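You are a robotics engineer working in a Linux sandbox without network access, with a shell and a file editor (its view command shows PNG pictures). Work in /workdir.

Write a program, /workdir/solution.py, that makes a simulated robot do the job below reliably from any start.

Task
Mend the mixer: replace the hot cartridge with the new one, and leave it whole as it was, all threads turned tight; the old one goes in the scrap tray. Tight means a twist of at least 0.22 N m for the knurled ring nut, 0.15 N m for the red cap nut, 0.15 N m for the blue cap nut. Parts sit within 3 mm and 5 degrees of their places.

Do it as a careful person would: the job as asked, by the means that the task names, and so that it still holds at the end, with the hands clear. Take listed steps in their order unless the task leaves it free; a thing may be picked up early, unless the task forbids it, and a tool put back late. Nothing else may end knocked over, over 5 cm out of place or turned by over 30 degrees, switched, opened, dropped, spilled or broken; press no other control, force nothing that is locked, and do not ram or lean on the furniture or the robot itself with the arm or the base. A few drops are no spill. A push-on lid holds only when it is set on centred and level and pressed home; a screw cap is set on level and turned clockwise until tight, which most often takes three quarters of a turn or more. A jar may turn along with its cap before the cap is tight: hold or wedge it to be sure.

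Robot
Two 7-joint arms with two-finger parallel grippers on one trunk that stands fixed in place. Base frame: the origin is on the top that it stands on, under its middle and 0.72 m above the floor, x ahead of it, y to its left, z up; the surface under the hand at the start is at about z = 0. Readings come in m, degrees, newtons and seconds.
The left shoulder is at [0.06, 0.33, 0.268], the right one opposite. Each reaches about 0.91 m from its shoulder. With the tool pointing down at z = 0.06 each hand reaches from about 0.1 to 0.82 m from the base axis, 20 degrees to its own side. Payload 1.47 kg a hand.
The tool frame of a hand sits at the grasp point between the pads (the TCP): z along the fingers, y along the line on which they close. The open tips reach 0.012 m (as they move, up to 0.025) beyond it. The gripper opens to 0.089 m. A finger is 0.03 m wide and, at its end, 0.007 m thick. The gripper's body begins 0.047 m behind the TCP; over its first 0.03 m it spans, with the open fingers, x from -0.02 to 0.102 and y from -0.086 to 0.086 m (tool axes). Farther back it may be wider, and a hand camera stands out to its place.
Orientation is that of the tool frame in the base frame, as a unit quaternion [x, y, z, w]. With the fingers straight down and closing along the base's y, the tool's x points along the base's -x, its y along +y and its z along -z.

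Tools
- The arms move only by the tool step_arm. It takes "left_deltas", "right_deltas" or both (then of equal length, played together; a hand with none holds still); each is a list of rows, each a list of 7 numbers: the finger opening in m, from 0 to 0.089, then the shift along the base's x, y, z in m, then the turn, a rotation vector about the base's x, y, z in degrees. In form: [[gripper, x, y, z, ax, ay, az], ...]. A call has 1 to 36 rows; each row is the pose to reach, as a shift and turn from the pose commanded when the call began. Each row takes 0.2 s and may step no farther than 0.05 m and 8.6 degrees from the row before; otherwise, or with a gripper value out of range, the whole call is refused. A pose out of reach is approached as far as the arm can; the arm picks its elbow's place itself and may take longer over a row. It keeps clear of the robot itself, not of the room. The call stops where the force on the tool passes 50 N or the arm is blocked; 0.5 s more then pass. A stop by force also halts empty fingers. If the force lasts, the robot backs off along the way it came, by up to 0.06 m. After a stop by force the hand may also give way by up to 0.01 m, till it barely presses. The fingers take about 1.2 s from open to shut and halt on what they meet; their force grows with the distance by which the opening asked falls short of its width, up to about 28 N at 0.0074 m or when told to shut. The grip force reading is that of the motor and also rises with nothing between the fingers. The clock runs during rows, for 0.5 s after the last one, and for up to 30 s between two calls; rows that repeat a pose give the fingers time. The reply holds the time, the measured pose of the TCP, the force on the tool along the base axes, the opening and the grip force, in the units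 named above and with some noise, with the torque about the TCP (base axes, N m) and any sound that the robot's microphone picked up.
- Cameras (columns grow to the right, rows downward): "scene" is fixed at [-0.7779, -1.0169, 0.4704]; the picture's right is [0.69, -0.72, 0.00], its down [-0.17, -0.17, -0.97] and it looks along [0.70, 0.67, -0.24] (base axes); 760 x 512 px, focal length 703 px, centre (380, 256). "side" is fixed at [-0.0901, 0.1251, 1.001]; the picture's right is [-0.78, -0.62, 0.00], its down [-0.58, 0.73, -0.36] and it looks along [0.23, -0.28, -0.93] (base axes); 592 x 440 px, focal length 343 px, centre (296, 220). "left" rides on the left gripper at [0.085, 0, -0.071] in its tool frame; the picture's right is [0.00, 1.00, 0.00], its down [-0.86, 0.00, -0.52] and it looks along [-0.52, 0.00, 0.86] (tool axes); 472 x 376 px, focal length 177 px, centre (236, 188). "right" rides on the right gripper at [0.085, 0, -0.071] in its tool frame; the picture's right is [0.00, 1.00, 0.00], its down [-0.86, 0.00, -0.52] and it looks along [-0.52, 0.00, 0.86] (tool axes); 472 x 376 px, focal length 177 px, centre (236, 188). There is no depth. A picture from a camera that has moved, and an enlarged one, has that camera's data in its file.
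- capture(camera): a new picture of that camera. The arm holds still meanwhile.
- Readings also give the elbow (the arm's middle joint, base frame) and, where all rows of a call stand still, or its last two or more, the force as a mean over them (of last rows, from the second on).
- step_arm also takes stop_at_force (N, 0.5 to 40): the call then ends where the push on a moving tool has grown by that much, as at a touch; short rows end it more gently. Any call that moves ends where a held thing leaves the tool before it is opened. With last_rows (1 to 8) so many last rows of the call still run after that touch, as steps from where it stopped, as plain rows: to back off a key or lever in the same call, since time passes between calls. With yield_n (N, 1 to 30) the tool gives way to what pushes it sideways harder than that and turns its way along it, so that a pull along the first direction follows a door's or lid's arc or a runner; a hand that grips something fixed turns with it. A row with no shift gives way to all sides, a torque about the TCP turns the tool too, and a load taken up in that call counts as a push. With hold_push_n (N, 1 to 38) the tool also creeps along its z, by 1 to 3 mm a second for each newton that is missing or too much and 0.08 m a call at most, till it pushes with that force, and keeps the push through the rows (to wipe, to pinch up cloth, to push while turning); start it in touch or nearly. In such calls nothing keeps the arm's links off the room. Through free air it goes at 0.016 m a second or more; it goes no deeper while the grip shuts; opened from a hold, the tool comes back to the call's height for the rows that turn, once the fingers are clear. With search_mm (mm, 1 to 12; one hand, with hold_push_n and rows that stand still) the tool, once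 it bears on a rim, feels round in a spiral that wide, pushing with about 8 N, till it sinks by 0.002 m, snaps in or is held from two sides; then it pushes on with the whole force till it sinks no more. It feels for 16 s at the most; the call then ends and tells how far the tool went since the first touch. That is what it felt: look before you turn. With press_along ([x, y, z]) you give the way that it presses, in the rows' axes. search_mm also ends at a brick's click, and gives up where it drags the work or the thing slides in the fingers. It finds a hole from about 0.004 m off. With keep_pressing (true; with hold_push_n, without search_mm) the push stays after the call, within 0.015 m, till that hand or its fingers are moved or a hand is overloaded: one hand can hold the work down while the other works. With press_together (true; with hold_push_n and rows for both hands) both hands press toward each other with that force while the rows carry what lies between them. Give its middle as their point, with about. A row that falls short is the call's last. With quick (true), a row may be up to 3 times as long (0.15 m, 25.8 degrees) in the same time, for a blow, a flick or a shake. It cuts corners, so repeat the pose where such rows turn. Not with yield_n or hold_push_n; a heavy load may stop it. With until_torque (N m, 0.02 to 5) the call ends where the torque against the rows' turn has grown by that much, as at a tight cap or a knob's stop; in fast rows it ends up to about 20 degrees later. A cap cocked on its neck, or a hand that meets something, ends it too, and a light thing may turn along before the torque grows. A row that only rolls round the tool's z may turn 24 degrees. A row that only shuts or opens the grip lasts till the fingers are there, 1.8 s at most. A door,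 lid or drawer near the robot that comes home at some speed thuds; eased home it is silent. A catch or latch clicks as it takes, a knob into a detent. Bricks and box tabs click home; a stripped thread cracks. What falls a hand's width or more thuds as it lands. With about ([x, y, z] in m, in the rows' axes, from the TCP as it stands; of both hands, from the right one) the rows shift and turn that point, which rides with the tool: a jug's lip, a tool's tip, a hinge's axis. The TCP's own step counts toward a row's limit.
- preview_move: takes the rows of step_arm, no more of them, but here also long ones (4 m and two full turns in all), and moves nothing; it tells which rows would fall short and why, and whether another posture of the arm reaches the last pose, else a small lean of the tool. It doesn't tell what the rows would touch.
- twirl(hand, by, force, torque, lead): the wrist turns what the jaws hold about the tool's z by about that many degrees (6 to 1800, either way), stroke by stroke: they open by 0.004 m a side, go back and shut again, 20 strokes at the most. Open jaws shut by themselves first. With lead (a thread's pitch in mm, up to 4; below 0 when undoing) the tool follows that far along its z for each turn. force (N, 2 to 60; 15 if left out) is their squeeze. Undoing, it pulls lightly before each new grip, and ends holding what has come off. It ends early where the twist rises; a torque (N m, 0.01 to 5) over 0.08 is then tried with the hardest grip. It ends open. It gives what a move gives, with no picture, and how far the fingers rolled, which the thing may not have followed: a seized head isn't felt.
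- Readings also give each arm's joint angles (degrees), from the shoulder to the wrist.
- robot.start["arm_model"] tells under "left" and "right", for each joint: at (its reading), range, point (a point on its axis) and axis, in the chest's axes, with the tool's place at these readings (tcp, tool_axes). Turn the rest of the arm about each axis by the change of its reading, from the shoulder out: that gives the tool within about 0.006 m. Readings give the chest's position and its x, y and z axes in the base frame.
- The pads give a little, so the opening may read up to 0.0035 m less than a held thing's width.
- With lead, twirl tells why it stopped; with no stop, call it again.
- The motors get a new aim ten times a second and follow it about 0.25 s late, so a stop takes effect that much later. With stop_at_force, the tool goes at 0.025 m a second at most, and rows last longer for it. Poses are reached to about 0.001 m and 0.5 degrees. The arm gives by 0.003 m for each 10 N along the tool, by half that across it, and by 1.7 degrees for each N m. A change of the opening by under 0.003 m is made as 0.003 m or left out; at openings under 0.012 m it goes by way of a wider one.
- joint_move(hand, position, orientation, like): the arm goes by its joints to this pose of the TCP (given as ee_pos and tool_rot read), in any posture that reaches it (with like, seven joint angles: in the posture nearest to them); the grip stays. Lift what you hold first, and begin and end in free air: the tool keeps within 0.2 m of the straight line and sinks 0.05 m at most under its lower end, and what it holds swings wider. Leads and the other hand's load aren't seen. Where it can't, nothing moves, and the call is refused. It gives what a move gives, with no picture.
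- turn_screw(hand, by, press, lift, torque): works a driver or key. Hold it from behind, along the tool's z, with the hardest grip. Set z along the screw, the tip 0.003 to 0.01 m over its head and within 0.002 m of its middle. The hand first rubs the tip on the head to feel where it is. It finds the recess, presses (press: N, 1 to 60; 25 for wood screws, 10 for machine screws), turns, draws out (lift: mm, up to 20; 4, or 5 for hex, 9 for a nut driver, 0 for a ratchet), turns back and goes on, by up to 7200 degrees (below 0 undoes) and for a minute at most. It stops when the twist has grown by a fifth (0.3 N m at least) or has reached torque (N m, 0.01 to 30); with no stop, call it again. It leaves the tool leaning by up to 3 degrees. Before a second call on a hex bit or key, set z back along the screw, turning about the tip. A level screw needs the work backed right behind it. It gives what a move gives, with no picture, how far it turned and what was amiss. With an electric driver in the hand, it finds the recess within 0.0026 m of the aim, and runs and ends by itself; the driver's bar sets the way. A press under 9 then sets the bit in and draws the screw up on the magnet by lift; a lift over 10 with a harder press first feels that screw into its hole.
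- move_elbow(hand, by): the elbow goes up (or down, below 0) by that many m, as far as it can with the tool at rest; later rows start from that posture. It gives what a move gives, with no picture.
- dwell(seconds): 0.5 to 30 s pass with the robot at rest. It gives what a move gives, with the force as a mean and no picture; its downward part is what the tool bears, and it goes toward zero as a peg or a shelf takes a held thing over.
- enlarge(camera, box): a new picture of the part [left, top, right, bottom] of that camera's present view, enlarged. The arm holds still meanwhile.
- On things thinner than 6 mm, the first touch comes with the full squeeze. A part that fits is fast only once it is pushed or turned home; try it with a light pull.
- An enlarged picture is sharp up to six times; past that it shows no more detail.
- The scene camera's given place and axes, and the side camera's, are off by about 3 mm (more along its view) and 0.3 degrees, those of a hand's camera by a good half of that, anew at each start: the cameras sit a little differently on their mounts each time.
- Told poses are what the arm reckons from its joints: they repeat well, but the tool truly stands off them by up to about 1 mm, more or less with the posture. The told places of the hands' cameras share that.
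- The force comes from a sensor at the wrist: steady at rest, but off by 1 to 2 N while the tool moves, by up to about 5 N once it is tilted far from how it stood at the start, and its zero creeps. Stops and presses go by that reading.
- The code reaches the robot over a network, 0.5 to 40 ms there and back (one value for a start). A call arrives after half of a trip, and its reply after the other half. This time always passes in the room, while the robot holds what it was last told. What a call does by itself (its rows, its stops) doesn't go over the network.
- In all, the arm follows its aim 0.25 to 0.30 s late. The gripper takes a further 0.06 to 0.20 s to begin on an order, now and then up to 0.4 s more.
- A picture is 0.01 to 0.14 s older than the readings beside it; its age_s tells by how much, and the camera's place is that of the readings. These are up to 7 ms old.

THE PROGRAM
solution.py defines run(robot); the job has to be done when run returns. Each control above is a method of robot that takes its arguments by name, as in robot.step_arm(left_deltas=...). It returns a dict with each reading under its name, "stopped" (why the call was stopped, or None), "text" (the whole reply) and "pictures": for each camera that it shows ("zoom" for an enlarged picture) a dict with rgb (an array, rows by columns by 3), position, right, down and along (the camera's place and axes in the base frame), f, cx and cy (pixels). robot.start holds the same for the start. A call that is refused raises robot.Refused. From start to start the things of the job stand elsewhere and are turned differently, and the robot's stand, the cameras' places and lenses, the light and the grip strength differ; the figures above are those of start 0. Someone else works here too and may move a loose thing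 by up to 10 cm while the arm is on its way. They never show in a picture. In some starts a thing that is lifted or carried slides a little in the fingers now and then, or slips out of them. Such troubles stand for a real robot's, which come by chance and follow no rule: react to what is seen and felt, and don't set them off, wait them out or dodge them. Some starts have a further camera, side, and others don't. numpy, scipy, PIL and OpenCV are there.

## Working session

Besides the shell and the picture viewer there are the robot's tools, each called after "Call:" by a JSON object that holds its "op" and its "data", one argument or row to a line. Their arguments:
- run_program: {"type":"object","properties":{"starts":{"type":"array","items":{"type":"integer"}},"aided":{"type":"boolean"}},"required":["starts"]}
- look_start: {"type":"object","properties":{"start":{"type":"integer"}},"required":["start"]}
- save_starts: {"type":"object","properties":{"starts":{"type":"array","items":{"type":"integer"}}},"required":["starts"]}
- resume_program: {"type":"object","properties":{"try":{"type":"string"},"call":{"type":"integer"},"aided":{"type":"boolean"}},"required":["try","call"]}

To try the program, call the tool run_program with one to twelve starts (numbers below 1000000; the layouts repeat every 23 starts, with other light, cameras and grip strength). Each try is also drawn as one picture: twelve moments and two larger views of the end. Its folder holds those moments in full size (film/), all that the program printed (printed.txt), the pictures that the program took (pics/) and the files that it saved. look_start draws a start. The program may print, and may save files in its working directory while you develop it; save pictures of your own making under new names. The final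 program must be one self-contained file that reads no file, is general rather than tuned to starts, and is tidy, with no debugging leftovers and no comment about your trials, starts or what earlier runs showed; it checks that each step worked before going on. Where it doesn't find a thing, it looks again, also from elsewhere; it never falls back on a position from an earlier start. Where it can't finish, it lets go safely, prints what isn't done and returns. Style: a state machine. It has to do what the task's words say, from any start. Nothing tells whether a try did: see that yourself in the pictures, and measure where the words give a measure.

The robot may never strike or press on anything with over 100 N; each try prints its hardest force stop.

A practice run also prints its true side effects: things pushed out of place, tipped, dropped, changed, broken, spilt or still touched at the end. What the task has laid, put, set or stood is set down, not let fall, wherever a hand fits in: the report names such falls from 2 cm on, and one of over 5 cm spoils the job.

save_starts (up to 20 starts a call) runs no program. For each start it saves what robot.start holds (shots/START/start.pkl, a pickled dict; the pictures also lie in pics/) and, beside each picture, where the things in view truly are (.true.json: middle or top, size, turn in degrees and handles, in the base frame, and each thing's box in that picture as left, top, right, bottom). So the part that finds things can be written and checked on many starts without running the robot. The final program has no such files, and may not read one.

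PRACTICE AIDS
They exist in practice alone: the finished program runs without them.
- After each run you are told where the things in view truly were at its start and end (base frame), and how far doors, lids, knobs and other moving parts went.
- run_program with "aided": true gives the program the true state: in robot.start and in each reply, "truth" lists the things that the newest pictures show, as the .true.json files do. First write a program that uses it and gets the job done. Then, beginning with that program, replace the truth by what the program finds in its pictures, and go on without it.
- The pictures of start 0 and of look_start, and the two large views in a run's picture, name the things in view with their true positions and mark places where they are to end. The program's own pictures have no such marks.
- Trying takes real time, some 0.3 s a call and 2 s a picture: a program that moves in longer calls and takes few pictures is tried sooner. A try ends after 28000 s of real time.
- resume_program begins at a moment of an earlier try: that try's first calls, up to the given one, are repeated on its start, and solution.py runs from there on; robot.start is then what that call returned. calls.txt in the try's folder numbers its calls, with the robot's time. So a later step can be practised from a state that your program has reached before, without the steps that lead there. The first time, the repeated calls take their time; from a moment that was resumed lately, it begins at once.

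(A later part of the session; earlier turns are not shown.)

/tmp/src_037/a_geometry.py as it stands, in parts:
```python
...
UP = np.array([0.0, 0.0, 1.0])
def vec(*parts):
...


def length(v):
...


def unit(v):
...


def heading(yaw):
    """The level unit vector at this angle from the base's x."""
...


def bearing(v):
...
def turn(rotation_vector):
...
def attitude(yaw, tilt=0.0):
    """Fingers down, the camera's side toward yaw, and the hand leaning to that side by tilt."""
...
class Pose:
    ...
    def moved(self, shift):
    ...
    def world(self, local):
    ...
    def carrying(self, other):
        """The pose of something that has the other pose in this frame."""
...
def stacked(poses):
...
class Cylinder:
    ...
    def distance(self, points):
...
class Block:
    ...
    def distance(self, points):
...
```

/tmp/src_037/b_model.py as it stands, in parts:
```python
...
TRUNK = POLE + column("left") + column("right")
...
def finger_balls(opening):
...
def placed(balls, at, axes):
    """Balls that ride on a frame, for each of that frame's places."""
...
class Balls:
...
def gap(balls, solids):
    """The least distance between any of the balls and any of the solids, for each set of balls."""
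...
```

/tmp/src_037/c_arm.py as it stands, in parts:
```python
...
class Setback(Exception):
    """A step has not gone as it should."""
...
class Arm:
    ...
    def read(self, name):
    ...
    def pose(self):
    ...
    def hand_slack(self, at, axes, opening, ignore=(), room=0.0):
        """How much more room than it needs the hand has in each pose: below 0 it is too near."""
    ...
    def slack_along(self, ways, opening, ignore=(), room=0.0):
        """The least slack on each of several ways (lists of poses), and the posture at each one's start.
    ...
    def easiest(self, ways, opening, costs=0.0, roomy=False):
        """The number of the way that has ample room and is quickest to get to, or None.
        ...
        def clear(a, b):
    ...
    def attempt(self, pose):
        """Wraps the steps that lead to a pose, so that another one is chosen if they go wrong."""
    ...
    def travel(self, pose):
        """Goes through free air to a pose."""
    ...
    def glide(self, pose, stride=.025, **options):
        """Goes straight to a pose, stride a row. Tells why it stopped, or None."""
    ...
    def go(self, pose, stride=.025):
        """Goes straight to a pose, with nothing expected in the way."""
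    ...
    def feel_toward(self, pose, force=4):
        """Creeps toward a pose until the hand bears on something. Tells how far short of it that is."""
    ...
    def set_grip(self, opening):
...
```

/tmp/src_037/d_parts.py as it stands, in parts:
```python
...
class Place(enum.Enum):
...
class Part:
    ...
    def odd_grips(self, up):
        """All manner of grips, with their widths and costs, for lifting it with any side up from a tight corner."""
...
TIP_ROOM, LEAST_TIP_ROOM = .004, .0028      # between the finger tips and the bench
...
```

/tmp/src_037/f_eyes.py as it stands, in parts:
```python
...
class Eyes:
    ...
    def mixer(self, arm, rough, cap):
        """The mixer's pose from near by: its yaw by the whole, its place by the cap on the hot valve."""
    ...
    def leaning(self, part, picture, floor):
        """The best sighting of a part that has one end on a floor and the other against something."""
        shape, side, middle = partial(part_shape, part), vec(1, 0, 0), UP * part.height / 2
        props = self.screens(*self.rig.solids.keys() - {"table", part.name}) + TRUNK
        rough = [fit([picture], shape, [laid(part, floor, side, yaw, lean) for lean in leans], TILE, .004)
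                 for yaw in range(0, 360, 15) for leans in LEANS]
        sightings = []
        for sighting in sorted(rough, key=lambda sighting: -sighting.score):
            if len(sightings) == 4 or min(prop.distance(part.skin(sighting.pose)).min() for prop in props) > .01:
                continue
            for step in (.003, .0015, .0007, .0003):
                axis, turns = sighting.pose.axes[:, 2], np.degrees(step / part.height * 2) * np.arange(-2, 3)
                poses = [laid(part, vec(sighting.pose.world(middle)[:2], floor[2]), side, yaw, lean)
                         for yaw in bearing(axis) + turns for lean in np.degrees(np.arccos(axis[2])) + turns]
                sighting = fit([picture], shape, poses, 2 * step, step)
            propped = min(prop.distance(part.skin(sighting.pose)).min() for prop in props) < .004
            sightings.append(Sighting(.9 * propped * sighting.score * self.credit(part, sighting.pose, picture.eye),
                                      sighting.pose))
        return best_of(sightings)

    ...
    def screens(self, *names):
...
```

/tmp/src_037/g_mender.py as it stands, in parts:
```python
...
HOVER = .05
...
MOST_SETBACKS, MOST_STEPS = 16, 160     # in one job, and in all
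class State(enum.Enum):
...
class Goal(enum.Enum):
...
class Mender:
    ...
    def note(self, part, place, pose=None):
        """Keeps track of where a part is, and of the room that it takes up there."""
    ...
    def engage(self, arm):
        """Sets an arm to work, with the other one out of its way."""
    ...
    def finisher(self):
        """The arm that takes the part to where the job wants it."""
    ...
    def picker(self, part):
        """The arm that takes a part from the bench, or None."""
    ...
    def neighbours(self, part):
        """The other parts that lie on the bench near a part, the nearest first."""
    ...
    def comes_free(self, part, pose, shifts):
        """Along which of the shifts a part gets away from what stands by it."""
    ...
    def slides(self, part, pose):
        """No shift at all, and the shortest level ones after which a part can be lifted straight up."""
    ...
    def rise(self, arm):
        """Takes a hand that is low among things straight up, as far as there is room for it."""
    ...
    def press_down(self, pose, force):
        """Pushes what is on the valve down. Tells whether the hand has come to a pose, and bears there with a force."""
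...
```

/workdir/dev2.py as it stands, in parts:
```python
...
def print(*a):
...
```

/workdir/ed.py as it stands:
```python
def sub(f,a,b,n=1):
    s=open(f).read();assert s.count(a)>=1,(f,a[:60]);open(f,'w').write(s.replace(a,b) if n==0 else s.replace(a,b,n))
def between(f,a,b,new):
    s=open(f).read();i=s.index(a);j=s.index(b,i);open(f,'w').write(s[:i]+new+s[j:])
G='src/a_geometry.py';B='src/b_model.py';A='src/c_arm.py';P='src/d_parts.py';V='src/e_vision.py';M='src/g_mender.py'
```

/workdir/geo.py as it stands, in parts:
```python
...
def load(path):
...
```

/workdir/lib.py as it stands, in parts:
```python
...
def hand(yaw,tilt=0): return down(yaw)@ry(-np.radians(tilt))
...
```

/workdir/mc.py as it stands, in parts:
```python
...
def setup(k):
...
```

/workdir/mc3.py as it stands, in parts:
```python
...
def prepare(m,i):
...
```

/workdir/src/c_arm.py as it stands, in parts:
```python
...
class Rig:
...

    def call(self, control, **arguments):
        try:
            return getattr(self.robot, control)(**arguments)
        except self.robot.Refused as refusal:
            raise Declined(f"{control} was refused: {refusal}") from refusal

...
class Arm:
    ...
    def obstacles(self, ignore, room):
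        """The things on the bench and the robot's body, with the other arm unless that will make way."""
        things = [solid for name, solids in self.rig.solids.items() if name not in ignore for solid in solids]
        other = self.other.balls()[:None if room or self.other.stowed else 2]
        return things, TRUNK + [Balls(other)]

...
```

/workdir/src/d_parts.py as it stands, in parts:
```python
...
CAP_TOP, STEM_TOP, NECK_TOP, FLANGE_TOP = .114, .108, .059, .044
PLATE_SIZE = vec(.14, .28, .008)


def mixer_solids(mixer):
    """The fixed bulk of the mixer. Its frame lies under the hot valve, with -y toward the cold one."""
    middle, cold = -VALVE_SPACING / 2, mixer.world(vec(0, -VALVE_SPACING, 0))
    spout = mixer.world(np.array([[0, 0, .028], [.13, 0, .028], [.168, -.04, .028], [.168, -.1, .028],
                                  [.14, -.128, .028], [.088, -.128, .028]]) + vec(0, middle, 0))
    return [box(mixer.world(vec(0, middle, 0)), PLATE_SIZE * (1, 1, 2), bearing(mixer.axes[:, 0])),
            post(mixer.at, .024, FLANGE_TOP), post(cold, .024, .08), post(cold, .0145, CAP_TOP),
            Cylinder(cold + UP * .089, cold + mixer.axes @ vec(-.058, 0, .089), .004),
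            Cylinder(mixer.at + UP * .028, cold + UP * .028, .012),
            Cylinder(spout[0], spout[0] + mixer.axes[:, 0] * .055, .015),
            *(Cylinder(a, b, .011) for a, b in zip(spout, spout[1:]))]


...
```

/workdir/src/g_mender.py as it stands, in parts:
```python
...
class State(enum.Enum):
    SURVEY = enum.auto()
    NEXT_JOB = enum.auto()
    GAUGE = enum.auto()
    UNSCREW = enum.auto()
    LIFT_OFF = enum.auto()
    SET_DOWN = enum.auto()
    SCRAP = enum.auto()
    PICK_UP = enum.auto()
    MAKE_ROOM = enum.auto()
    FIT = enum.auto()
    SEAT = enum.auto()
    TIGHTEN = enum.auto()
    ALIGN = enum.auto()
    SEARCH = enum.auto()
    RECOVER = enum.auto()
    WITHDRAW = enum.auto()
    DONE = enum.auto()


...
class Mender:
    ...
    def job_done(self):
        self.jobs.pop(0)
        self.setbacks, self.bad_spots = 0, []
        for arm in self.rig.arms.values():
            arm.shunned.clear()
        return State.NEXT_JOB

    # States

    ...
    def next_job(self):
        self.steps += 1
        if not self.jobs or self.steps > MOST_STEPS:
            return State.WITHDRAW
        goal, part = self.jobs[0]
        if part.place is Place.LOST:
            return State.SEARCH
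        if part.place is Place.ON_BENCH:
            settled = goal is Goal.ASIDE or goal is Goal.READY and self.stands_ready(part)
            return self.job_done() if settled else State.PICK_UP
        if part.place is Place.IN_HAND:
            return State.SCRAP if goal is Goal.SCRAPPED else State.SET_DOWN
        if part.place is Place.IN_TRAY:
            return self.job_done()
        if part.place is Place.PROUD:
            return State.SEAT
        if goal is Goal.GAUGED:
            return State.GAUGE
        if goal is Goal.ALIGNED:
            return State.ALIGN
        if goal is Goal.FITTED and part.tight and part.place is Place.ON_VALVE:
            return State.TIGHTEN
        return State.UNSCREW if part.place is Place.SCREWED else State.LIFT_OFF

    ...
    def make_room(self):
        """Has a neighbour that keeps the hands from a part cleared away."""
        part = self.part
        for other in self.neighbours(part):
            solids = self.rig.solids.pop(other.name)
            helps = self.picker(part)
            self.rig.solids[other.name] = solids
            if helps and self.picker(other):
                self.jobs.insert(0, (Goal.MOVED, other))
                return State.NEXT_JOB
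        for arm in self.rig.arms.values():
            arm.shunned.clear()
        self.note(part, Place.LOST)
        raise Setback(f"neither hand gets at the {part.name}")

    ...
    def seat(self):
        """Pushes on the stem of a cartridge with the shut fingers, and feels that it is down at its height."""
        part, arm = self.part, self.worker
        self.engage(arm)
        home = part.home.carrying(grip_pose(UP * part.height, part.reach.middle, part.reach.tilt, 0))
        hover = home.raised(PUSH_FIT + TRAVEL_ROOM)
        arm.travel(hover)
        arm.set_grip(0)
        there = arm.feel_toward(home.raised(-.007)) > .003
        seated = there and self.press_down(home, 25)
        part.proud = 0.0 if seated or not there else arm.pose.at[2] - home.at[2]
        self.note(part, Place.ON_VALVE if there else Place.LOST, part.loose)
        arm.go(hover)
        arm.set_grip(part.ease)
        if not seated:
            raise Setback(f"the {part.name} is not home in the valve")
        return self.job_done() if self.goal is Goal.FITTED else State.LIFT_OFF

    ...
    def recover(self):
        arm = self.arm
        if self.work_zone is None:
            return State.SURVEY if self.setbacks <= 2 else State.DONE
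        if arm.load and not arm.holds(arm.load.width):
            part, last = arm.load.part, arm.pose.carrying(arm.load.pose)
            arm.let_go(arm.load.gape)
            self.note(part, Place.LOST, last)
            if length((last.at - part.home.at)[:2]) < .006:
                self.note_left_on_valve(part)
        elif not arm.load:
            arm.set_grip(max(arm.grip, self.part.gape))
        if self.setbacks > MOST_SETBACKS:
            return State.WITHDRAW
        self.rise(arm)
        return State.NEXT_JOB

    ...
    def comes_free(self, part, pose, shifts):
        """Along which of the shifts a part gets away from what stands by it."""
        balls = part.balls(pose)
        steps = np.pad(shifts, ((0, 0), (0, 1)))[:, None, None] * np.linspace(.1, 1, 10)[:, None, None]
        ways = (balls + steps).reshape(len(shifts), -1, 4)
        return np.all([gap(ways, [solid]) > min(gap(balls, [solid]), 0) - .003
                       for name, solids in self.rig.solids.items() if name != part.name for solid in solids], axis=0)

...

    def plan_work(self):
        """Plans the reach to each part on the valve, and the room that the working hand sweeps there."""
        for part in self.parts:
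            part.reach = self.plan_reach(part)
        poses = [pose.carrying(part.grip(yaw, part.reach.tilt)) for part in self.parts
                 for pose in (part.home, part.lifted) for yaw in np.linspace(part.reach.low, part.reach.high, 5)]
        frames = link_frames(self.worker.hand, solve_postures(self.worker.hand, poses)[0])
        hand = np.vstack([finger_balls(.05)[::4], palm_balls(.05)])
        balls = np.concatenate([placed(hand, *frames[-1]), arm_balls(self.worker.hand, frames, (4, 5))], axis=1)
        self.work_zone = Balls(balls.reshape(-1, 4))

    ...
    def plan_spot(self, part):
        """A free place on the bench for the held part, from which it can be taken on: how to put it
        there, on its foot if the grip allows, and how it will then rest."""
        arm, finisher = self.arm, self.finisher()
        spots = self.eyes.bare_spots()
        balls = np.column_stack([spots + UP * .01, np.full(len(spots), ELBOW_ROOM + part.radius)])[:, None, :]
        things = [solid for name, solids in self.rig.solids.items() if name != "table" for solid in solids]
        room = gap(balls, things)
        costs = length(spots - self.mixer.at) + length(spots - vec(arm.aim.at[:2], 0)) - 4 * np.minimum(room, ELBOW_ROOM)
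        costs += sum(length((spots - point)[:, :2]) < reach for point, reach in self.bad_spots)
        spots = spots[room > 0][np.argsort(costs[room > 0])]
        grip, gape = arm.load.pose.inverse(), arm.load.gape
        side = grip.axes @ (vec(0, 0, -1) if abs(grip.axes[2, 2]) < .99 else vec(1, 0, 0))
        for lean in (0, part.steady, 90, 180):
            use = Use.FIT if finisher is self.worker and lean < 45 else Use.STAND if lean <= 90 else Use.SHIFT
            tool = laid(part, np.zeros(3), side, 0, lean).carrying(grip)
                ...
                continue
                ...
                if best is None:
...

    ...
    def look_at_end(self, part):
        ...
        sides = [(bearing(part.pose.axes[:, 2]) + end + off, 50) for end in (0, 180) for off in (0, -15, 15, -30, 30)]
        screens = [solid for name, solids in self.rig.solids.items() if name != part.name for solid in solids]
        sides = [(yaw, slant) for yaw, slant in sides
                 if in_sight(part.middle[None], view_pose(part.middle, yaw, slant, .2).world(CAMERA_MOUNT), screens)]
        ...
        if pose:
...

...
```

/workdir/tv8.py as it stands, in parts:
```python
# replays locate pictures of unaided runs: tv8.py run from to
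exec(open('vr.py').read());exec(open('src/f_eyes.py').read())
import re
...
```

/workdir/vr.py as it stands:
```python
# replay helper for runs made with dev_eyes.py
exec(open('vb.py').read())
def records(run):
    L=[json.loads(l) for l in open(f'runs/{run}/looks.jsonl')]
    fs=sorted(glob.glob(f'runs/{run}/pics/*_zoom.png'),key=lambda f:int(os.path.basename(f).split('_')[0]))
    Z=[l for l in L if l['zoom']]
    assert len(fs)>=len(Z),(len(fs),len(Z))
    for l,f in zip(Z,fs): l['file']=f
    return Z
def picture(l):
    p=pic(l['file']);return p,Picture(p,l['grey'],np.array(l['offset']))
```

View /tmp/m.png

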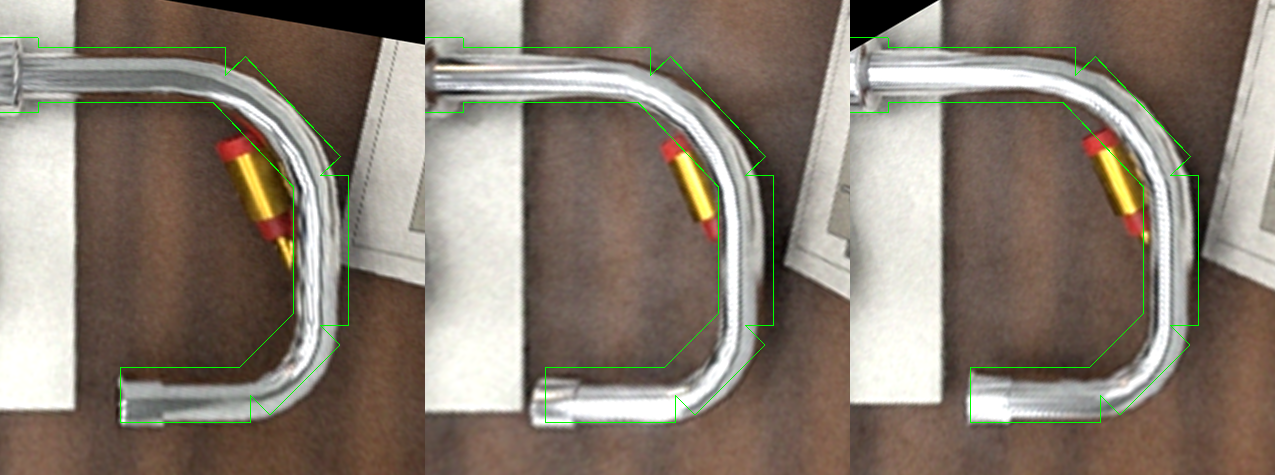

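```bash
cd /workdir && python - <<'E'
exec(open('ed.py').read())
sub(M,"seated = there and self.press_down(home, 25)","seated = there and self.press_down(home, 12)")
sub(P,'''    spout = mixer.world(np.array([[0, 0, .028], [.13, 0, .028], [.168, -.04, .028], [.168, -.1, .028],
                                  [.14, -.128, .028], [.088, -.128, .028]]) + vec(0, middle, 0))''','''    spout = mixer.world(np.array([vec(x, y + middle, .028) for x, y in SPOUT]))''')
sub(P,'''*(Cylinder(a, b, .011) for a, b in zip(spout, spout[1:]))]''','''Cylinder(*spout[-2:], .011), *(Cylinder(a, b, .0095) for a, b in zip(spout, spout[1:]))]''')
sub(P,'''PLATE_SIZE = vec(.14, .28, .008)
''','''PLATE_SIZE = vec(.14, .28, .008)
SPOUT = ((0, 0), (.12, 0), (.146, -.013), (.161, -.032), (.166, -.05), (.166, -.105), (.158, -.122), (.138, -.131),
         (.106, -.131), (.086, -.131))
''')
E
python t17.py
```

```text
[ 0.056 -0.038  0.3  ]
[ 0.207 -0.039  0.3  ]
[ 0.141 -0.018  0.299]
[ 0.291 -0.018  0.299]
[0.141 0.131 0.3  ]
```

View /tmp/m.png

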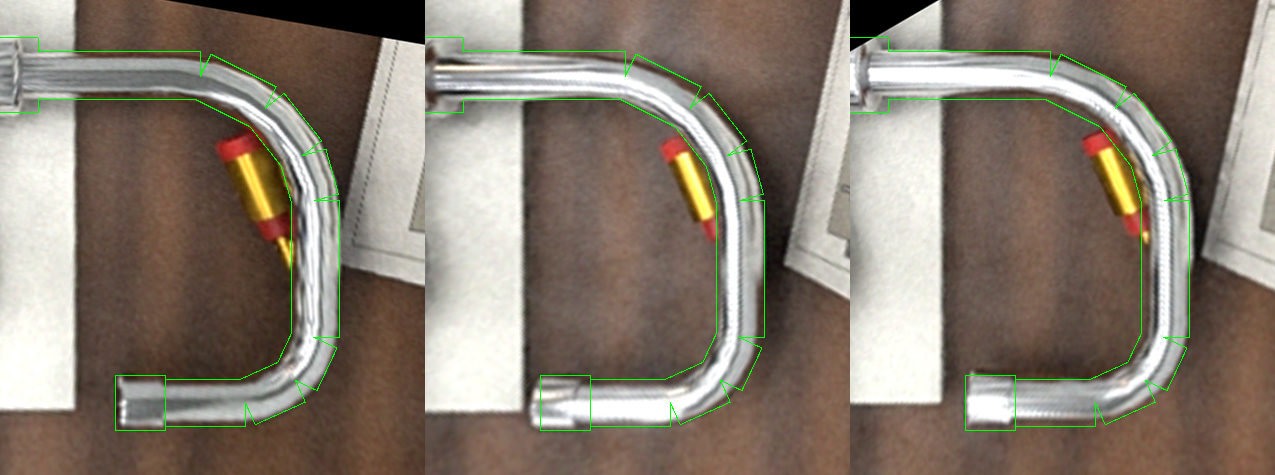

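```bash
cd /workdir && time python t16.py; time python mc3.py run v
```

```text
029_start50 4 ring nut [ 0.291 -0.389  0.019] [0.986 0.169 0.   ] [(51, 'tray'), (108, 'leaflet')] ('right', 'STAND')
030_start52 6 lever [ 0.176 -0.075  0.009] [0. 0. 1.] [(-5, 'leaflet'), (1, 'mixer')] None
030_start53 7 new cartridge [0.289 0.275 0.01 ] [ 0.968 -0.25   0.   ] [(9, 'leaflet'), (56, 'rack')] ('left', 'FREE')
030_start54 8 new cartridge [ 0.169 -0.008  0.01 ] [-0.259  0.966  0.   ] [(3, 'mixer'), (40, 'leaflet')] ('right', 'FREE')
030_start56 10 lever [ 0.237 -0.243  0.009] [0. 0. 1.] [(-1, 'tray'), (17, 'leaflet')] ('right', 'FREE')
030_start61 15 ring nut [-0.002  0.069  0.027] [ 0.382 -0.924  0.   ] [(-20, 'mixer'), (-11, 'neck')] None
030_start63 17 ring nut [-0.006  0.082  0.027] [0.707 0.707 0.   ] [(-23, 'mixer'), (-14, 'neck')] None
030_start69 0 old cartridge [ 0.171 -0.123  0.01 ] [0.08  0.997 0.   ] [(6, 'mixer'), (20, 'leaflet')] None
031_start84 15 lever [ 0.164 -0.021  0.009] [0. 0. 1.] [(1, 'mixer'), (92, 'leaflet')] None
032_start107 15 red cap nut [-0.048  0.085  0.02 ] [-0.04   0.999  0.   ] [(0, 'mixer'), (6, "robot's feet")] None
032_start115 0 new cartridge [0.21  0.069 0.01 ] [-0.259 -0.966  0.   ] [(-2, 'leaflet'), (60, 'mixer')] ('left', 'FREE')
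032_start97 5 new cartridge [-0.012  0.108  0.018] [-0.921 -0.39   0.   ] [(0, 'mixer'), (4, "robot's feet")] None
036_start142 4 shroud [-0.049 -0.065  0.031] [1. 0. 0.] [(0, 'mixer'), (10, "robot's feet")] ('left', 'FREE')
036_start143 5 shroud [ 0.024 -0.236  0.023] [-1.    0.02  0.  ] [(-19, 'column'), (-9, "robot's feet")] None
036_start156 18 new cartridge [0.11  0.228 0.01 ] [-1.   -0.03  0.  ] [(-1, 'rack'), (23, 'column')] ('left', 'SHIFT')
037_start167 6 new cartridge [ 0.156 -0.054  0.01 ] [ 0.39  -0.921  0.   ] [(0, 'mixer'), (8, 'leaflet')] None
1 2 red cap nut down [ 0.152 -0.048  0.008] 0 [(3, 'mixer'), (44, 'leaflet')] 5
2 2 red cap nut up [0.079 0.156 0.008] 0 [(6, 'mixer'), (12, "robot's feet")] 6
3 2 lever up [ 0.135 -0.108  0.009] -20 [(4, 'mixer'), (28, 'leaflet')] 4
4 2 lever up [ 0.151 -0.092  0.009] 50 [(1, 'mixer'), (27, 'leaflet')] 2
5 2 shroud down [0.263 0.205 0.018] 0 [(1, 'leaflet'), (48, 'rack')] 10
6 2 new cartridge lie [ 0.19  -0.054  0.01 ] -120 [(0, 'leaflet'), (5, 'mixer')] 2
8 2 new cartridge lie [0.065 0.194 0.01 ] 120 [(0, 'column'), (0, "robot's feet")] 4
9 2 new cartridge lie [ 0.017 -0.103  0.018] 60 [(0, 'mixer'), (5, "robot's feet")] 4
10 2 new cartridge lie [ 0.175 -0.03   0.01 ] 105 [(4, 'mixer'), (21, 'leaflet')] 3
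11 8 red cap nut up [ 0.082 -0.135  0.008] 0 [(0, 'mixer'), (71, "robot's feet")] 5
12 8 red cap nut lie [ 0.171 -0.02   0.012] 135 [(0, 'mixer'), (45, 'leaflet')] 1
15 8 shroud lie [0.044 0.121 0.031] 30 [(0, 'mixer'), (0, "robot's feet")] 5
17 8 new cartridge lie [0.136 0.008 0.01 ] 135 [(0, 'mixer'), (56, 'leaflet')] 5
18 8 new cartridge lie [ 0.186 -0.044  0.01 ] 120 [(10, 'mixer'), (16, 'leaflet')] 4
19 8 new cartridge lie [0.107 0.022 0.01 ] 150 [(1, 'mixer'), (65, 'neck')] 3
20 8 new cartridge lie [ 0.192 -0.047  0.01 ] -165 [(0, 'leaflet'), (5, 'mixer')] 1
21 0 red cap nut up [ 0.151 -0.068  0.008] 0 [(3, 'mixer'), (37, 'leaflet')] 4
22 0 red cap nut down [ 0.07  -0.187  0.008] 0 [(-1, "robot's feet"), (0, 'column')] 6
23 0 red cap nut down [ 0.175 -0.085  0.008] 0 [(3, 'mixer'), (15, 'leaflet')] 4
24 0 red cap nut up [ 0.204 -0.341  0.012] 0 [(0, 'tray'), (186, 'leaflet')] 5
25 0 red cap nut lie [ 0.081 -0.201  0.012] 15 [(12, 'column'), (12, "robot's feet")] 2
26 0 shroud up [0.036 0.037 0.026] 0 [(-1, 'mixer'), (11, 'ring nut')] 12
28 0 ring nut lie [-0.018 -0.264  0.019] 30 [(0, "robot's feet"), (16, 'column')] 5
29 0 new cartridge lie [-0.029 -0.252  0.01 ] -30 [(1, "robot's feet"), (19, 'column')] 4
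30 0 new cartridge lie [-0.015 -0.254  0.01 ] -15 [(0, "robot's feet"), (18, 'column')] 4
31 13 red cap nut up [0.07  0.167 0.008] 0 [(0, "robot's feet"), (3, 'column')] 6
32 13 red cap nut lie [ 0.03  -0.15   0.012] 75 [(0, 'mixer'), (29, "robot's feet")] 2
33 13 red cap nut up [ 0.164 -0.122  0.008] 0 [(3, 'mixer'), (58, 'leaflet')] 5
34 13 red cap nut down [ 0.144 -0.101  0.008] 0 [(6, 'mixer'), (76, 'leaflet')] 5
35 13 lever up [ 0.096 -0.017  0.009] 160 [(1, 'mixer'), (69, 'neck')] 6
38 13 new cartridge lie [ 0.026 -0.411  0.01 ] 180 [(1, "robot's feet"), (19, 'column')] 3
unreachable 31 167
real	1m26.717s
user	1m18.857s
sys	0m1.028s

real	2m47.660s
user	2m25.046s
sys	0m5.615s
```

```bash
cd /workdir && cat > t18.py <<'E'
exec(open('mc3.py').read().split("if __name__=='__main__':\n  if sys")[0])
B=pickle.load(open(sys.argv[1],'rb'));MS={}
for c in map(int,sys.argv[2:]):
    k,i,kind,at,axes=B[c];m=MS[k]=MS.get(k) or setup(k);p=prepare(m,i);pose=Pose(at,axes);m.note(p,Place.ON_BENCH,pose)
    G=list(p.odd_grips(pose.axes[2]));arm=m.worker;best=[]
    for w in sorted({w for _,w,_ in G}):
        P=[pose.carrying(g) for g,ww,_ in G if ww==w];s=arm.hand_slack(*stacked(P),w+.008)
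        n=[(arm2.slack_along([[q] for q in P],w+.008)[0]>=0).sum() for arm2 in (arm,arm.other)]
        best.append((w,len(P),round(s.max()*1000,1),int((s>=0).sum()),n))
    print(c,p.name,kind,p.middle-m.mid,best,[tuple((s[:2]*1000).round()) for s in m.slides(p,pose)])
E
python t18.py /tmp/bad.pkl 1 3 4 6 10 11 12 17 18 19 20 21 23 33 34 35; python t18.py /tmp/bad_real.pkl 0 3 4 8
```

```text
1 red cap nut down [ 0.152 -0.048  0.008] [(0.024, 888, np.float64(-5.9), 0, [np.int64(0), np.int64(0)])] [(np.float64(0.0), np.float64(0.0)), (np.float64(-13.0), np.float64(7.0)), (np.float64(-15.0), np.float64(0.0)), (np.float64(-13.0), np.float64(-8.0)), (np.float64(-8.0), np.float64(-13.0))]
3 lever up [ 0.135 -0.108  0.009] [(0.007, 60, np.float64(2.7), 4, [np.int64(4), np.int64(4)]), (0.028, 888, np.float64(-7.2), 0, [np.int64(0), np.int64(0)])] [(np.float64(0.0), np.float64(0.0)), (np.float64(-43.0), np.float64(25.0)), (np.float64(-37.0), np.float64(65.0))]
4 lever up [ 0.151 -0.092  0.009] [(0.007, 60, np.float64(-6.4), 0, [np.int64(0), np.int64(0)]), (0.028, 888, np.float64(-5.1), 0, [np.int64(0), np.int64(0)])] [(np.float64(0.0), np.float64(0.0)), (np.float64(-50.0), np.float64(0.0))]
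6 new cartridge lie [ 0.19  -0.054  0.01 ] [(0.008, 232, np.float64(-6.8), 0, [np.int64(0), np.int64(0)]), (0.02, 168, np.float64(-4.4), 0, [np.int64(0), np.int64(0)]), (0.078, 30, np.float64(-12.8), 0, [np.int64(0), np.int64(0)])] [(np.float64(0.0), np.float64(0.0)), (np.float64(0.0), np.float64(75.0)), (np.float64(-0.0), np.float64(-75.0))]
10 new cartridge lie [ 0.175 -0.03   0.01 ] [(0.008, 232, np.float64(-0.2), 0, [np.int64(0), np.int64(0)]), (0.02, 168, np.float64(-6.6), 0, [np.int64(0), np.int64(0)]), (0.078, 30, np.float64(3.0), 3, [np.int64(3), np.int64(3)])] [(np.float64(0.0), np.float64(0.0)), (np.float64(15.0), np.float64(0.0)), (np.float64(13.0), np.float64(7.0)), (np.float64(8.0), np.float64(13.0)), (np.float64(13.0), np.float64(-8.0))]
11 red cap nut up [ 0.082 -0.135  0.008] [(0.024, 888, np.float64(1.6), 16, [np.int64(14), np.int64(14)])] [(np.float64(0.0), np.float64(0.0)), (np.float64(0.0), np.float64(30.0)), (np.float64(-0.0), np.float64(-30.0)), (np.float64(15.0), np.float64(-26.0)), (np.float64(43.0), np.float64(25.0))]
12 red cap nut lie [ 0.171 -0.02   0.012] [(0.016, 38, np.float64(-0.7), 0, [np.int64(0), np.int64(0)]), (0.024, 198, np.float64(-3.5), 0, [np.int64(0), np.int64(0)])] [(np.float64(0.0), np.float64(0.0)), (np.float64(15.0), np.float64(0.0)), (np.float64(13.0), np.float64(7.0)), (np.float64(8.0), np.float64(13.0)), (np.float64(0.0), np.float64(15.0))]
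17 new cartridge lie [0.136 0.008 0.01 ] [(0.008, 232, np.float64(3.1), 11, [np.int64(11), np.int64(2)]), (0.02, 168, np.float64(-1.2), 0, [np.int64(0), np.int64(0)]), (0.078, 30, np.float64(-4.2), 0, [np.int64(0), np.int64(0)])] [(np.float64(0.0), np.float64(0.0)), (np.float64(15.0), np.float64(0.0)), (np.float64(13.0), np.float64(7.0)), (np.float64(8.0), np.float64(13.0)), (np.float64(0.0), np.float64(15.0))]
18 new cartridge lie [ 0.186 -0.044  0.01 ] [(0.008, 232, np.float64(-8.3), 0, [np.int64(0), np.int64(0)]), (0.02, 168, np.float64(-0.4), 0, [np.int64(0), np.int64(0)]), (0.078, 30, np.float64(0.5), 1, [np.int64(1), np.int64(1)])] [(np.float64(0.0), np.float64(0.0)), (np.float64(15.0), np.float64(0.0)), (np.float64(13.0), np.float64(7.0)), (np.float64(8.0), np.float64(13.0)), (np.float64(0.0), np.float64(15.0))]
19 new cartridge lie [0.107 0.022 0.01 ] [(0.008, 232, np.float64(2.8), 12, [np.int64(11), np.int64(2)]), (0.02, 168, np.float64(-3.6), 0, [np.int64(0), np.int64(0)]), (0.078, 30, np.float64(-5.0), 0, [np.int64(0), np.int64(0)])] [(np.float64(0.0), np.float64(0.0)), (np.float64(15.0), np.float64(0.0)), (np.float64(13.0), np.float64(7.0)), (np.float64(8.0), np.float64(13.0)), (np.float64(0.0), np.float64(15.0))]
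20 new cartridge lie [ 0.192 -0.047  0.01 ] [(0.008, 232, np.float64(-2.6), 0, [np.int64(0), np.int64(0)]), (0.02, 168, np.float64(3.1), 30, [np.int64(30), np.int64(30)]), (0.078, 30, np.float64(-5.1), 0, [np.int64(0), np.int64(0)])] [(np.float64(0.0), np.float64(0.0))]
21 red cap nut up [ 0.151 -0.068  0.008] [(0.024, 888, np.float64(-0.6), 0, [np.int64(0), np.int64(0)])] [(np.float64(0.0), np.float64(0.0)), (np.float64(-7.0), np.float64(13.0)), (np.float64(-13.0), np.float64(7.0)), (np.float64(-15.0), np.float64(0.0)), (np.float64(-13.0), np.float64(-8.0))]
23 red cap nut down [ 0.175 -0.085  0.008] [(0.024, 888, np.float64(-2.4), 0, [np.int64(0), np.int64(0)])] [(np.float64(0.0), np.float64(0.0)), (np.float64(15.0), np.float64(0.0)), (np.float64(13.0), np.float64(7.0)), (np.float64(13.0), np.float64(-8.0)), (np.float64(15.0), np.float64(26.0))]
33 red cap nut up [ 0.164 -0.122  0.008] [(0.024, 888, np.float64(-1.6), 0, [np.int64(0), np.int64(0)])] [(np.float64(0.0), np.float64(0.0)), (np.float64(13.0), np.float64(-8.0)), (np.float64(30.0), np.float64(0.0)), (np.float64(26.0), np.float64(15.0)), (np.float64(-26.0), np.float64(15.0))]
34 red cap nut down [ 0.144 -0.101  0.008] [(0.024, 888, np.float64(-4.7), 0, [np.int64(0), np.int64(0)])] [(np.float64(0.0), np.float64(0.0)), (np.float64(0.0), np.float64(15.0)), (np.float64(-7.0), np.float64(13.0)), (np.float64(-13.0), np.float64(7.0)), (np.float64(-15.0), np.float64(0.0))]
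35 lever up [ 0.096 -0.017  0.009] [(0.007, 60, np.float64(-9.5), 0, [np.int64(0), np.int64(0)]), (0.028, 888, np.float64(-2.7), 0, [np.int64(0), np.int64(0)])] [(np.float64(0.0), np.float64(0.0)), (np.float64(-15.0), np.float64(-26.0)), (np.float64(-0.0), np.float64(-30.0)), (np.float64(15.0), np.float64(-26.0)), (np.float64(26.0), np.float64(-15.0))]
0 lever real [ 0.176 -0.075  0.009] [(0.007, 60, np.float64(-6.5), 0, [np.int64(0), np.int64(0)]), (0.028, 888, np.float64(-5.2), 0, [np.int64(0), np.int64(0)])] [(np.float64(0.0), np.float64(0.0))]
3 old cartridge real [ 0.171 -0.123  0.01 ] [(0.008, 232, np.float64(-4.6), 0, [np.int64(0), np.int64(0)]), (0.02, 168, np.float64(3.0), 14, [np.int64(12), np.int64(0)]), (0.078, 30, np.float64(-7.4), 0, [np.int64(0), np.int64(0)])] [(np.float64(0.0), np.float64(0.0)), (np.float64(15.0), np.float64(0.0)), (np.float64(13.0), np.float64(7.0)), (np.float64(13.0), np.float64(-8.0)), (np.float64(15.0), np.float64(26.0))]
4 lever real [ 0.164 -0.021  0.009] [(0.007, 60, np.float64(-8.5), 0, [np.int64(0), np.int64(0)]), (0.028, 888, np.float64(-1.1), 0, [np.int64(0), np.int64(0)])] [(np.float64(0.0), np.float64(0.0)), (np.float64(26.0), np.float64(15.0)), (np.float64(15.0), np.float64(26.0)), (np.float64(0.0), np.float64(30.0)), (np.float64(50.0), np.float64(0.0))]
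8 new cartridge real [ 0.156 -0.054  0.01 ] [(0.008, 232, np.float64(-6.6), 0, [np.int64(0), np.int64(0)]), (0.02, 168, np.float64(-2.4), 0, [np.int64(0), np.int64(0)]), (0.078, 30, np.float64(-13.8), 0, [np.int64(0), np.int64(0)])] [(np.float64(0.0), np.float64(0.0)), (np.float64(-30.0), np.float64(0.0)), (np.float64(-26.0), np.float64(-15.0)), (np.float64(-50.0), np.float64(0.0)), (np.float64(-43.0), np.float64(-25.0))]
```

```bash
cd /workdir && rm -rf /tmp/src_pre_drag && cp -r src /tmp/src_pre_drag && python - <<'E'
exec(open('ed.py').read())
sub(M,"    MAKE_ROOM = enum.auto()\n","    MAKE_ROOM = enum.auto()\n    DRAG = enum.auto()\n")
sub(M,'''        for arm in self.rig.arms.values():
            arm.shunned.clear()
        self.note(part, Place.LOST)
        raise Setback(f"neither hand gets at the {part.name}")
''','''        return State.DRAG

    def drag(self):
        """Draws a part out of a corner with the tips of the shut fingers."""
        part = self.part
        plan = self.plan_drag(part)
        if not plan:
            for arm in self.rig.arms.values():
                arm.shunned.clear()
            self.note(part, Place.LOST)
            raise Setback(f"neither hand gets at the {part.name}")
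        arm, touch, shift = plan
        inward = touch.axes[:, 2]
        self.engage(arm)
        arm.set_grip(0)
        with arm.attempt(touch):
            arm.travel(touch.moved(inward * -HOVER))
            self.note(part, Place.LOST, part.pose.moved(shift))
            if arm.feel_toward(touch.moved(inward * .001)) < .008:
                arm.glide(arm.aim.moved(shift - UP * .001), .004, stop_at_force=10)
            arm.go(arm.aim.moved(inward * -HOVER), .01)
        arm.set_grip(part.gape)
        self.setbacks += 1
        return State.NEXT_JOB
''')
sub(M,"if not self.jobs or self.steps > MOST_STEPS:","if not self.jobs or self.steps > MOST_STEPS or self.setbacks > MOST_SETBACKS:")
sub(M,'''        if self.setbacks > MOST_SETBACKS:
            return State.WITHDRAW
        self.rise(arm)
''','''        if self.setbacks <= MOST_SETBACKS:
            self.rise(arm)
''')
sub(M,'''        for other in self.neighbours(part):
            solids = self.rig.solids.pop(other.name)
            helps = self.picker(part)
            self.rig.solids[other.name] = solids
''','''        for other in self.neighbours(part):
            with self.rig.without(other.name):
                helps = self.picker(part)
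''')
sub(A,'''    def call(self, control, **arguments):''','''    def things(self, *left_out):
        return [solid for name, solids in self.solids.items() if name not in left_out for solid in solids]

    @contextmanager
    def without(self, name):
        """Lets plans be made as if a thing were not there."""
        solids = self.solids.pop(name)
        yield
        self.solids[name] = solids

    def call(self, control, **arguments):''')
sub(A,'''        things = [solid for name, solids in self.rig.solids.items() if name not in ignore for solid in solids]
        other = self.other.balls()[:None if room or self.other.stowed else 2]
        return things, TRUNK + [Balls(other)]''','''        other = self.other.balls()[:None if room or self.other.stowed else 2]
        return self.rig.things(*ignore), TRUNK + [Balls(other)]''')
sub(M,'''        things = [solid for name, solids in self.rig.solids.items() if name != "table" for solid in solids]
        room = gap(balls, things)''','''        room = gap(balls, self.rig.things("table"))''')
sub(M,'''        screens = [solid for name, solids in self.rig.solids.items() if name != part.name for solid in solids]
''','''        screens = self.rig.things(part.name)
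''')
sub(M,'''        return np.all([gap(ways, [solid]) > min(gap(balls, [solid]), 0) - .003
                       for name, solids in self.rig.solids.items() if name != part.name for solid in solids], axis=0)''','''        return np.all([gap(ways, [solid]) > min(gap(balls, [solid]), 0) - .003
                       for solid in self.rig.things(part.name)], axis=0)''')
F='src/f_eyes.py'
sub(F,'''props = self.screens(*self.rig.solids.keys() - {"table", part.name}) + TRUNK''','''props = self.rig.things("table", part.name) + TRUNK''')
sub(M,'''    def plan_work(self):''','''    def touches(self, part, count=5000):
        """Places and axes of the tool, drawn at random, at which the shut fingers have come down on or by a part."""
        dice, balls, own = self.rig.dice, part.balls(part.pose), part.solids(part.pose)
        things = [solid for solid in self.rig.things(part.name) if gap(balls, [solid]) < HOVER]
        axes = np.array([turn(heading(side) * tilt) @ attitude(yaw)
                         for side, tilt, yaw in dice.uniform(0, (360, 50, 360), (count, 3))])
        at = dice.choice(balls[:, :3], count) + dice.normal(0, part.radius, (count, 3)) - axes[:, :, 2] * .08
        for _ in range(14):
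            fingers = placed(finger_balls(0), at, axes)
            at += axes[:, :, 2] * np.minimum(gap(fingers, own), gap(fingers, things) - LEAST_TIP_ROOM)[:, None]
        near = np.abs(gap(fingers, own)) < .004
        return at[near], axes[near]

    def plan_drag(self, part):
        """The arm, the pose in which it touches a part, and the shift that wins the part the most room; or None."""
        shifts = np.array([heading(yaw) * far for far in (.012, .025, .045) for yaw in range(0, 360, 15)])
        probes, things = part.balls(part.pose)[:, :3] + UP * .04, self.rig.things("table", part.name) + TRUNK
        rooms = [np.min([solid.distance(probes + shift) for solid in things], axis=0).mean() for shift in (0, *shifts)]
        gains = (np.array(rooms[1:]) - rooms[0]) * self.comes_free(part, part.pose, shifts)
        at, axes = self.touches(part)
        fingers, own = placed(finger_balls(0), at, axes), part.solids(part.pose)
        apart = gap(fingers, own)
        behind, above = ((apart - np.array([gap(fingers + vec(way, 0) * .002, own) for way in ways])) / .002
                         for ways in (unit(shifts), [-UP]))
        merits = np.maximum(gains, 0)[:, None] * (behind + .35 * above * (apart < .0005) - .1)
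        with self.rig.without(part.name):
            for arm in (self.finisher(), self.finisher().other):
                scores = merits * (arm.hand_slack(at, axes, 0) >= 0)
                pairs = np.column_stack(np.unravel_index(np.argsort(-scores, axis=None), scores.shape))[:3000]
                drags = [(Pose(at[j], axes[j]), shifts[i], scores[i, j]) for i, j in pairs if scores[i, j] > .0003]
                ways = [[touch.moved(shift * share - touch.axes[:, 2] * back)
                         for back, share in ((HOVER, 0), (HOVER, 1), (.01, 1), (0, .5), (0, 1), (0, 0))] for touch, shift, _ in drags]
                best = arm.easiest(ways, 0, costs=-3 * np.array([score for *_, score in drags])) if ways else None
                if best is not None:
                    break
        return None if best is None else (arm, *drags[best][:2])

    def plan_work(self):''')
E
cat > t19.py <<'E'
exec(open('mc3.py').read().split("if __name__=='__main__':\n  if sys")[0])
B=pickle.load(open(sys.argv[1],'rb'));MS={};ok=0
for c in (map(int,sys.argv[2:]) if sys.argv[2:] else range(len(B))):
    k,i,kind,at,axes=B[c];m=MS[k]=MS.get(k) or setup(k);p=prepare(m,i);pose=Pose(at,axes);m.note(p,Place.ON_BENCH,pose);out=[];t=time.time();mid=p.middle-m.mid
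    if i==4: m.jobs=[(Goal.SCRAPPED,p)]
    for n in range(5):
        if m.picker(p): out.append('PICK');ok+=1;break
        d=m.plan_drag(p)
        if not d: out.append('none');break
        arm,touch,shift=d;F=placed(finger_balls(0),*stacked([touch]));own=p.solids(p.pose);g=gap(F,own)[0];b=(g-gap(F+vec(unit(shift),0)*.002,own)[0])/.002
        out.append(f'{arm.hand[0]} {bearing(shift):.0f}/{length(shift)*1000:.0f} b{b:.1f} t{np.degrees(np.arccos(-touch.axes[2,2])):.0f}')
        m.note(p,Place.ON_BENCH,p.pose.moved(shift*np.clip(.4+b,0,1)))
    print(c,k,p.name,kind,mid,out,round(time.time()-t),flush=True)
print(ok)
E
python t19.py /tmp/bad_real.pkl > /tmp/a.txt 2>&1 & python t19.py /tmp/bad.pkl 1 2 3 4 5 6 8 9 10 11 12 15 17 18 19 20 21; wait; cat /tmp/a.txt
```

```text
1 2 red cap nut down [ 0.152 -0.048  0.008] ['r -150/45 b0.0 t15', 'PICK'] 19
2 2 red cap nut up [0.079 0.156 0.008] ['r 60/45 b0.7 t48', 'PICK'] 19
3 2 lever up [ 0.135 -0.108  0.009] ['r 135/45 b0.0 t1', 'PICK'] 17
4 2 lever up [ 0.151 -0.092  0.009] ['r 180/45 b0.0 t2', 'r -165/45 b0.4 t20', 'PICK'] 25
5 2 shroud down [0.263 0.205 0.018] ['l -15/25 b0.6 t49', 'PICK'] 37
6 2 new cartridge lie [ 0.19  -0.054  0.01 ] ['r 90/45 b0.7 t1', 'PICK'] 15
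8 2 new cartridge lie [0.065 0.194 0.01 ] ['r 75/45 b0.7 t50', 'r 90/45 b0.9 t47', 'PICK'] 31
9 2 new cartridge lie [ 0.017 -0.103  0.018] ['r -90/45 b0.6 t29', 'r -45/45 b0.7 t34', 'PICK'] 20
10 2 new cartridge lie [ 0.175 -0.03   0.01 ] ['r 90/45 b0.8 t23', 'PICK'] 11
11 8 red cap nut up [ 0.082 -0.135  0.008] ['r -75/45 b0.9 t4', 'PICK'] 8
12 8 red cap nut lie [ 0.171 -0.02   0.012] ['r -30/45 b0.8 t0', 'PICK'] 10
15 8 shroud lie [0.044 0.121 0.031] ['r 0/45 b0.7 t39', 'PICK'] 12
17 8 new cartridge lie [0.136 0.008 0.01 ] ['r 60/45 b0.5 t23', 'PICK'] 13
18 8 new cartridge lie [ 0.186 -0.044  0.01 ] ['r 75/45 b0.9 t2', 'PICK'] 12
19 8 new cartridge lie [0.107 0.022 0.01 ] ['r 60/45 b0.6 t35', 'PICK'] 13
20 8 new cartridge lie [ 0.192 -0.047  0.01 ] ['r 75/12 b0.4 t2', 'PICK'] 9
21 0 red cap nut up [ 0.151 -0.068  0.008] ['l 165/45 b0.0 t3', 'PICK'] 12
17
0 6 lever real [ 0.176 -0.075  0.009] ['r -135/45 b0.8 t46', 'r 150/45 b0.0 t4', 'r 150/45 b0.0 t8', 'PICK'] 27
1 15 ring nut real [-0.002  0.069  0.027] ['l -165/45 b0.3 t10', 'PICK'] 12
2 17 ring nut real [-0.006  0.082  0.027] ['l 75/12 b0.9 t39', 'l 45/12 b0.2 t47', 'r 150/12 b0.9 t40', 'r 15/12 b0.7 t31', 'r 165/12 b0.8 t37'] 36
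3 0 old cartridge real [ 0.171 -0.123  0.01 ] ['r -30/25 b0.7 t32', 'PICK'] 10
4 15 lever real [ 0.164 -0.021  0.009] ['l 105/45 b0.5 t22', 'PICK'] 10
5 15 red cap nut real [-0.048  0.085  0.02 ] ['l -120/45 b0.2 t21', 'l -165/45 b0.6 t35', 'PICK'] 14
6 5 new cartridge real [-0.012  0.108  0.018] ['l 30/45 b-0.0 t33', 'PICK'] 10
7 5 shroud real [ 0.024 -0.236  0.023] ['r -150/45 b0.9 t36', 'PICK'] 22
8 6 new cartridge real [ 0.156 -0.054  0.01 ] ['r 135/25 b-0.1 t28', 'r 165/45 b0.4 t15', 'PICK'] 14
8
```

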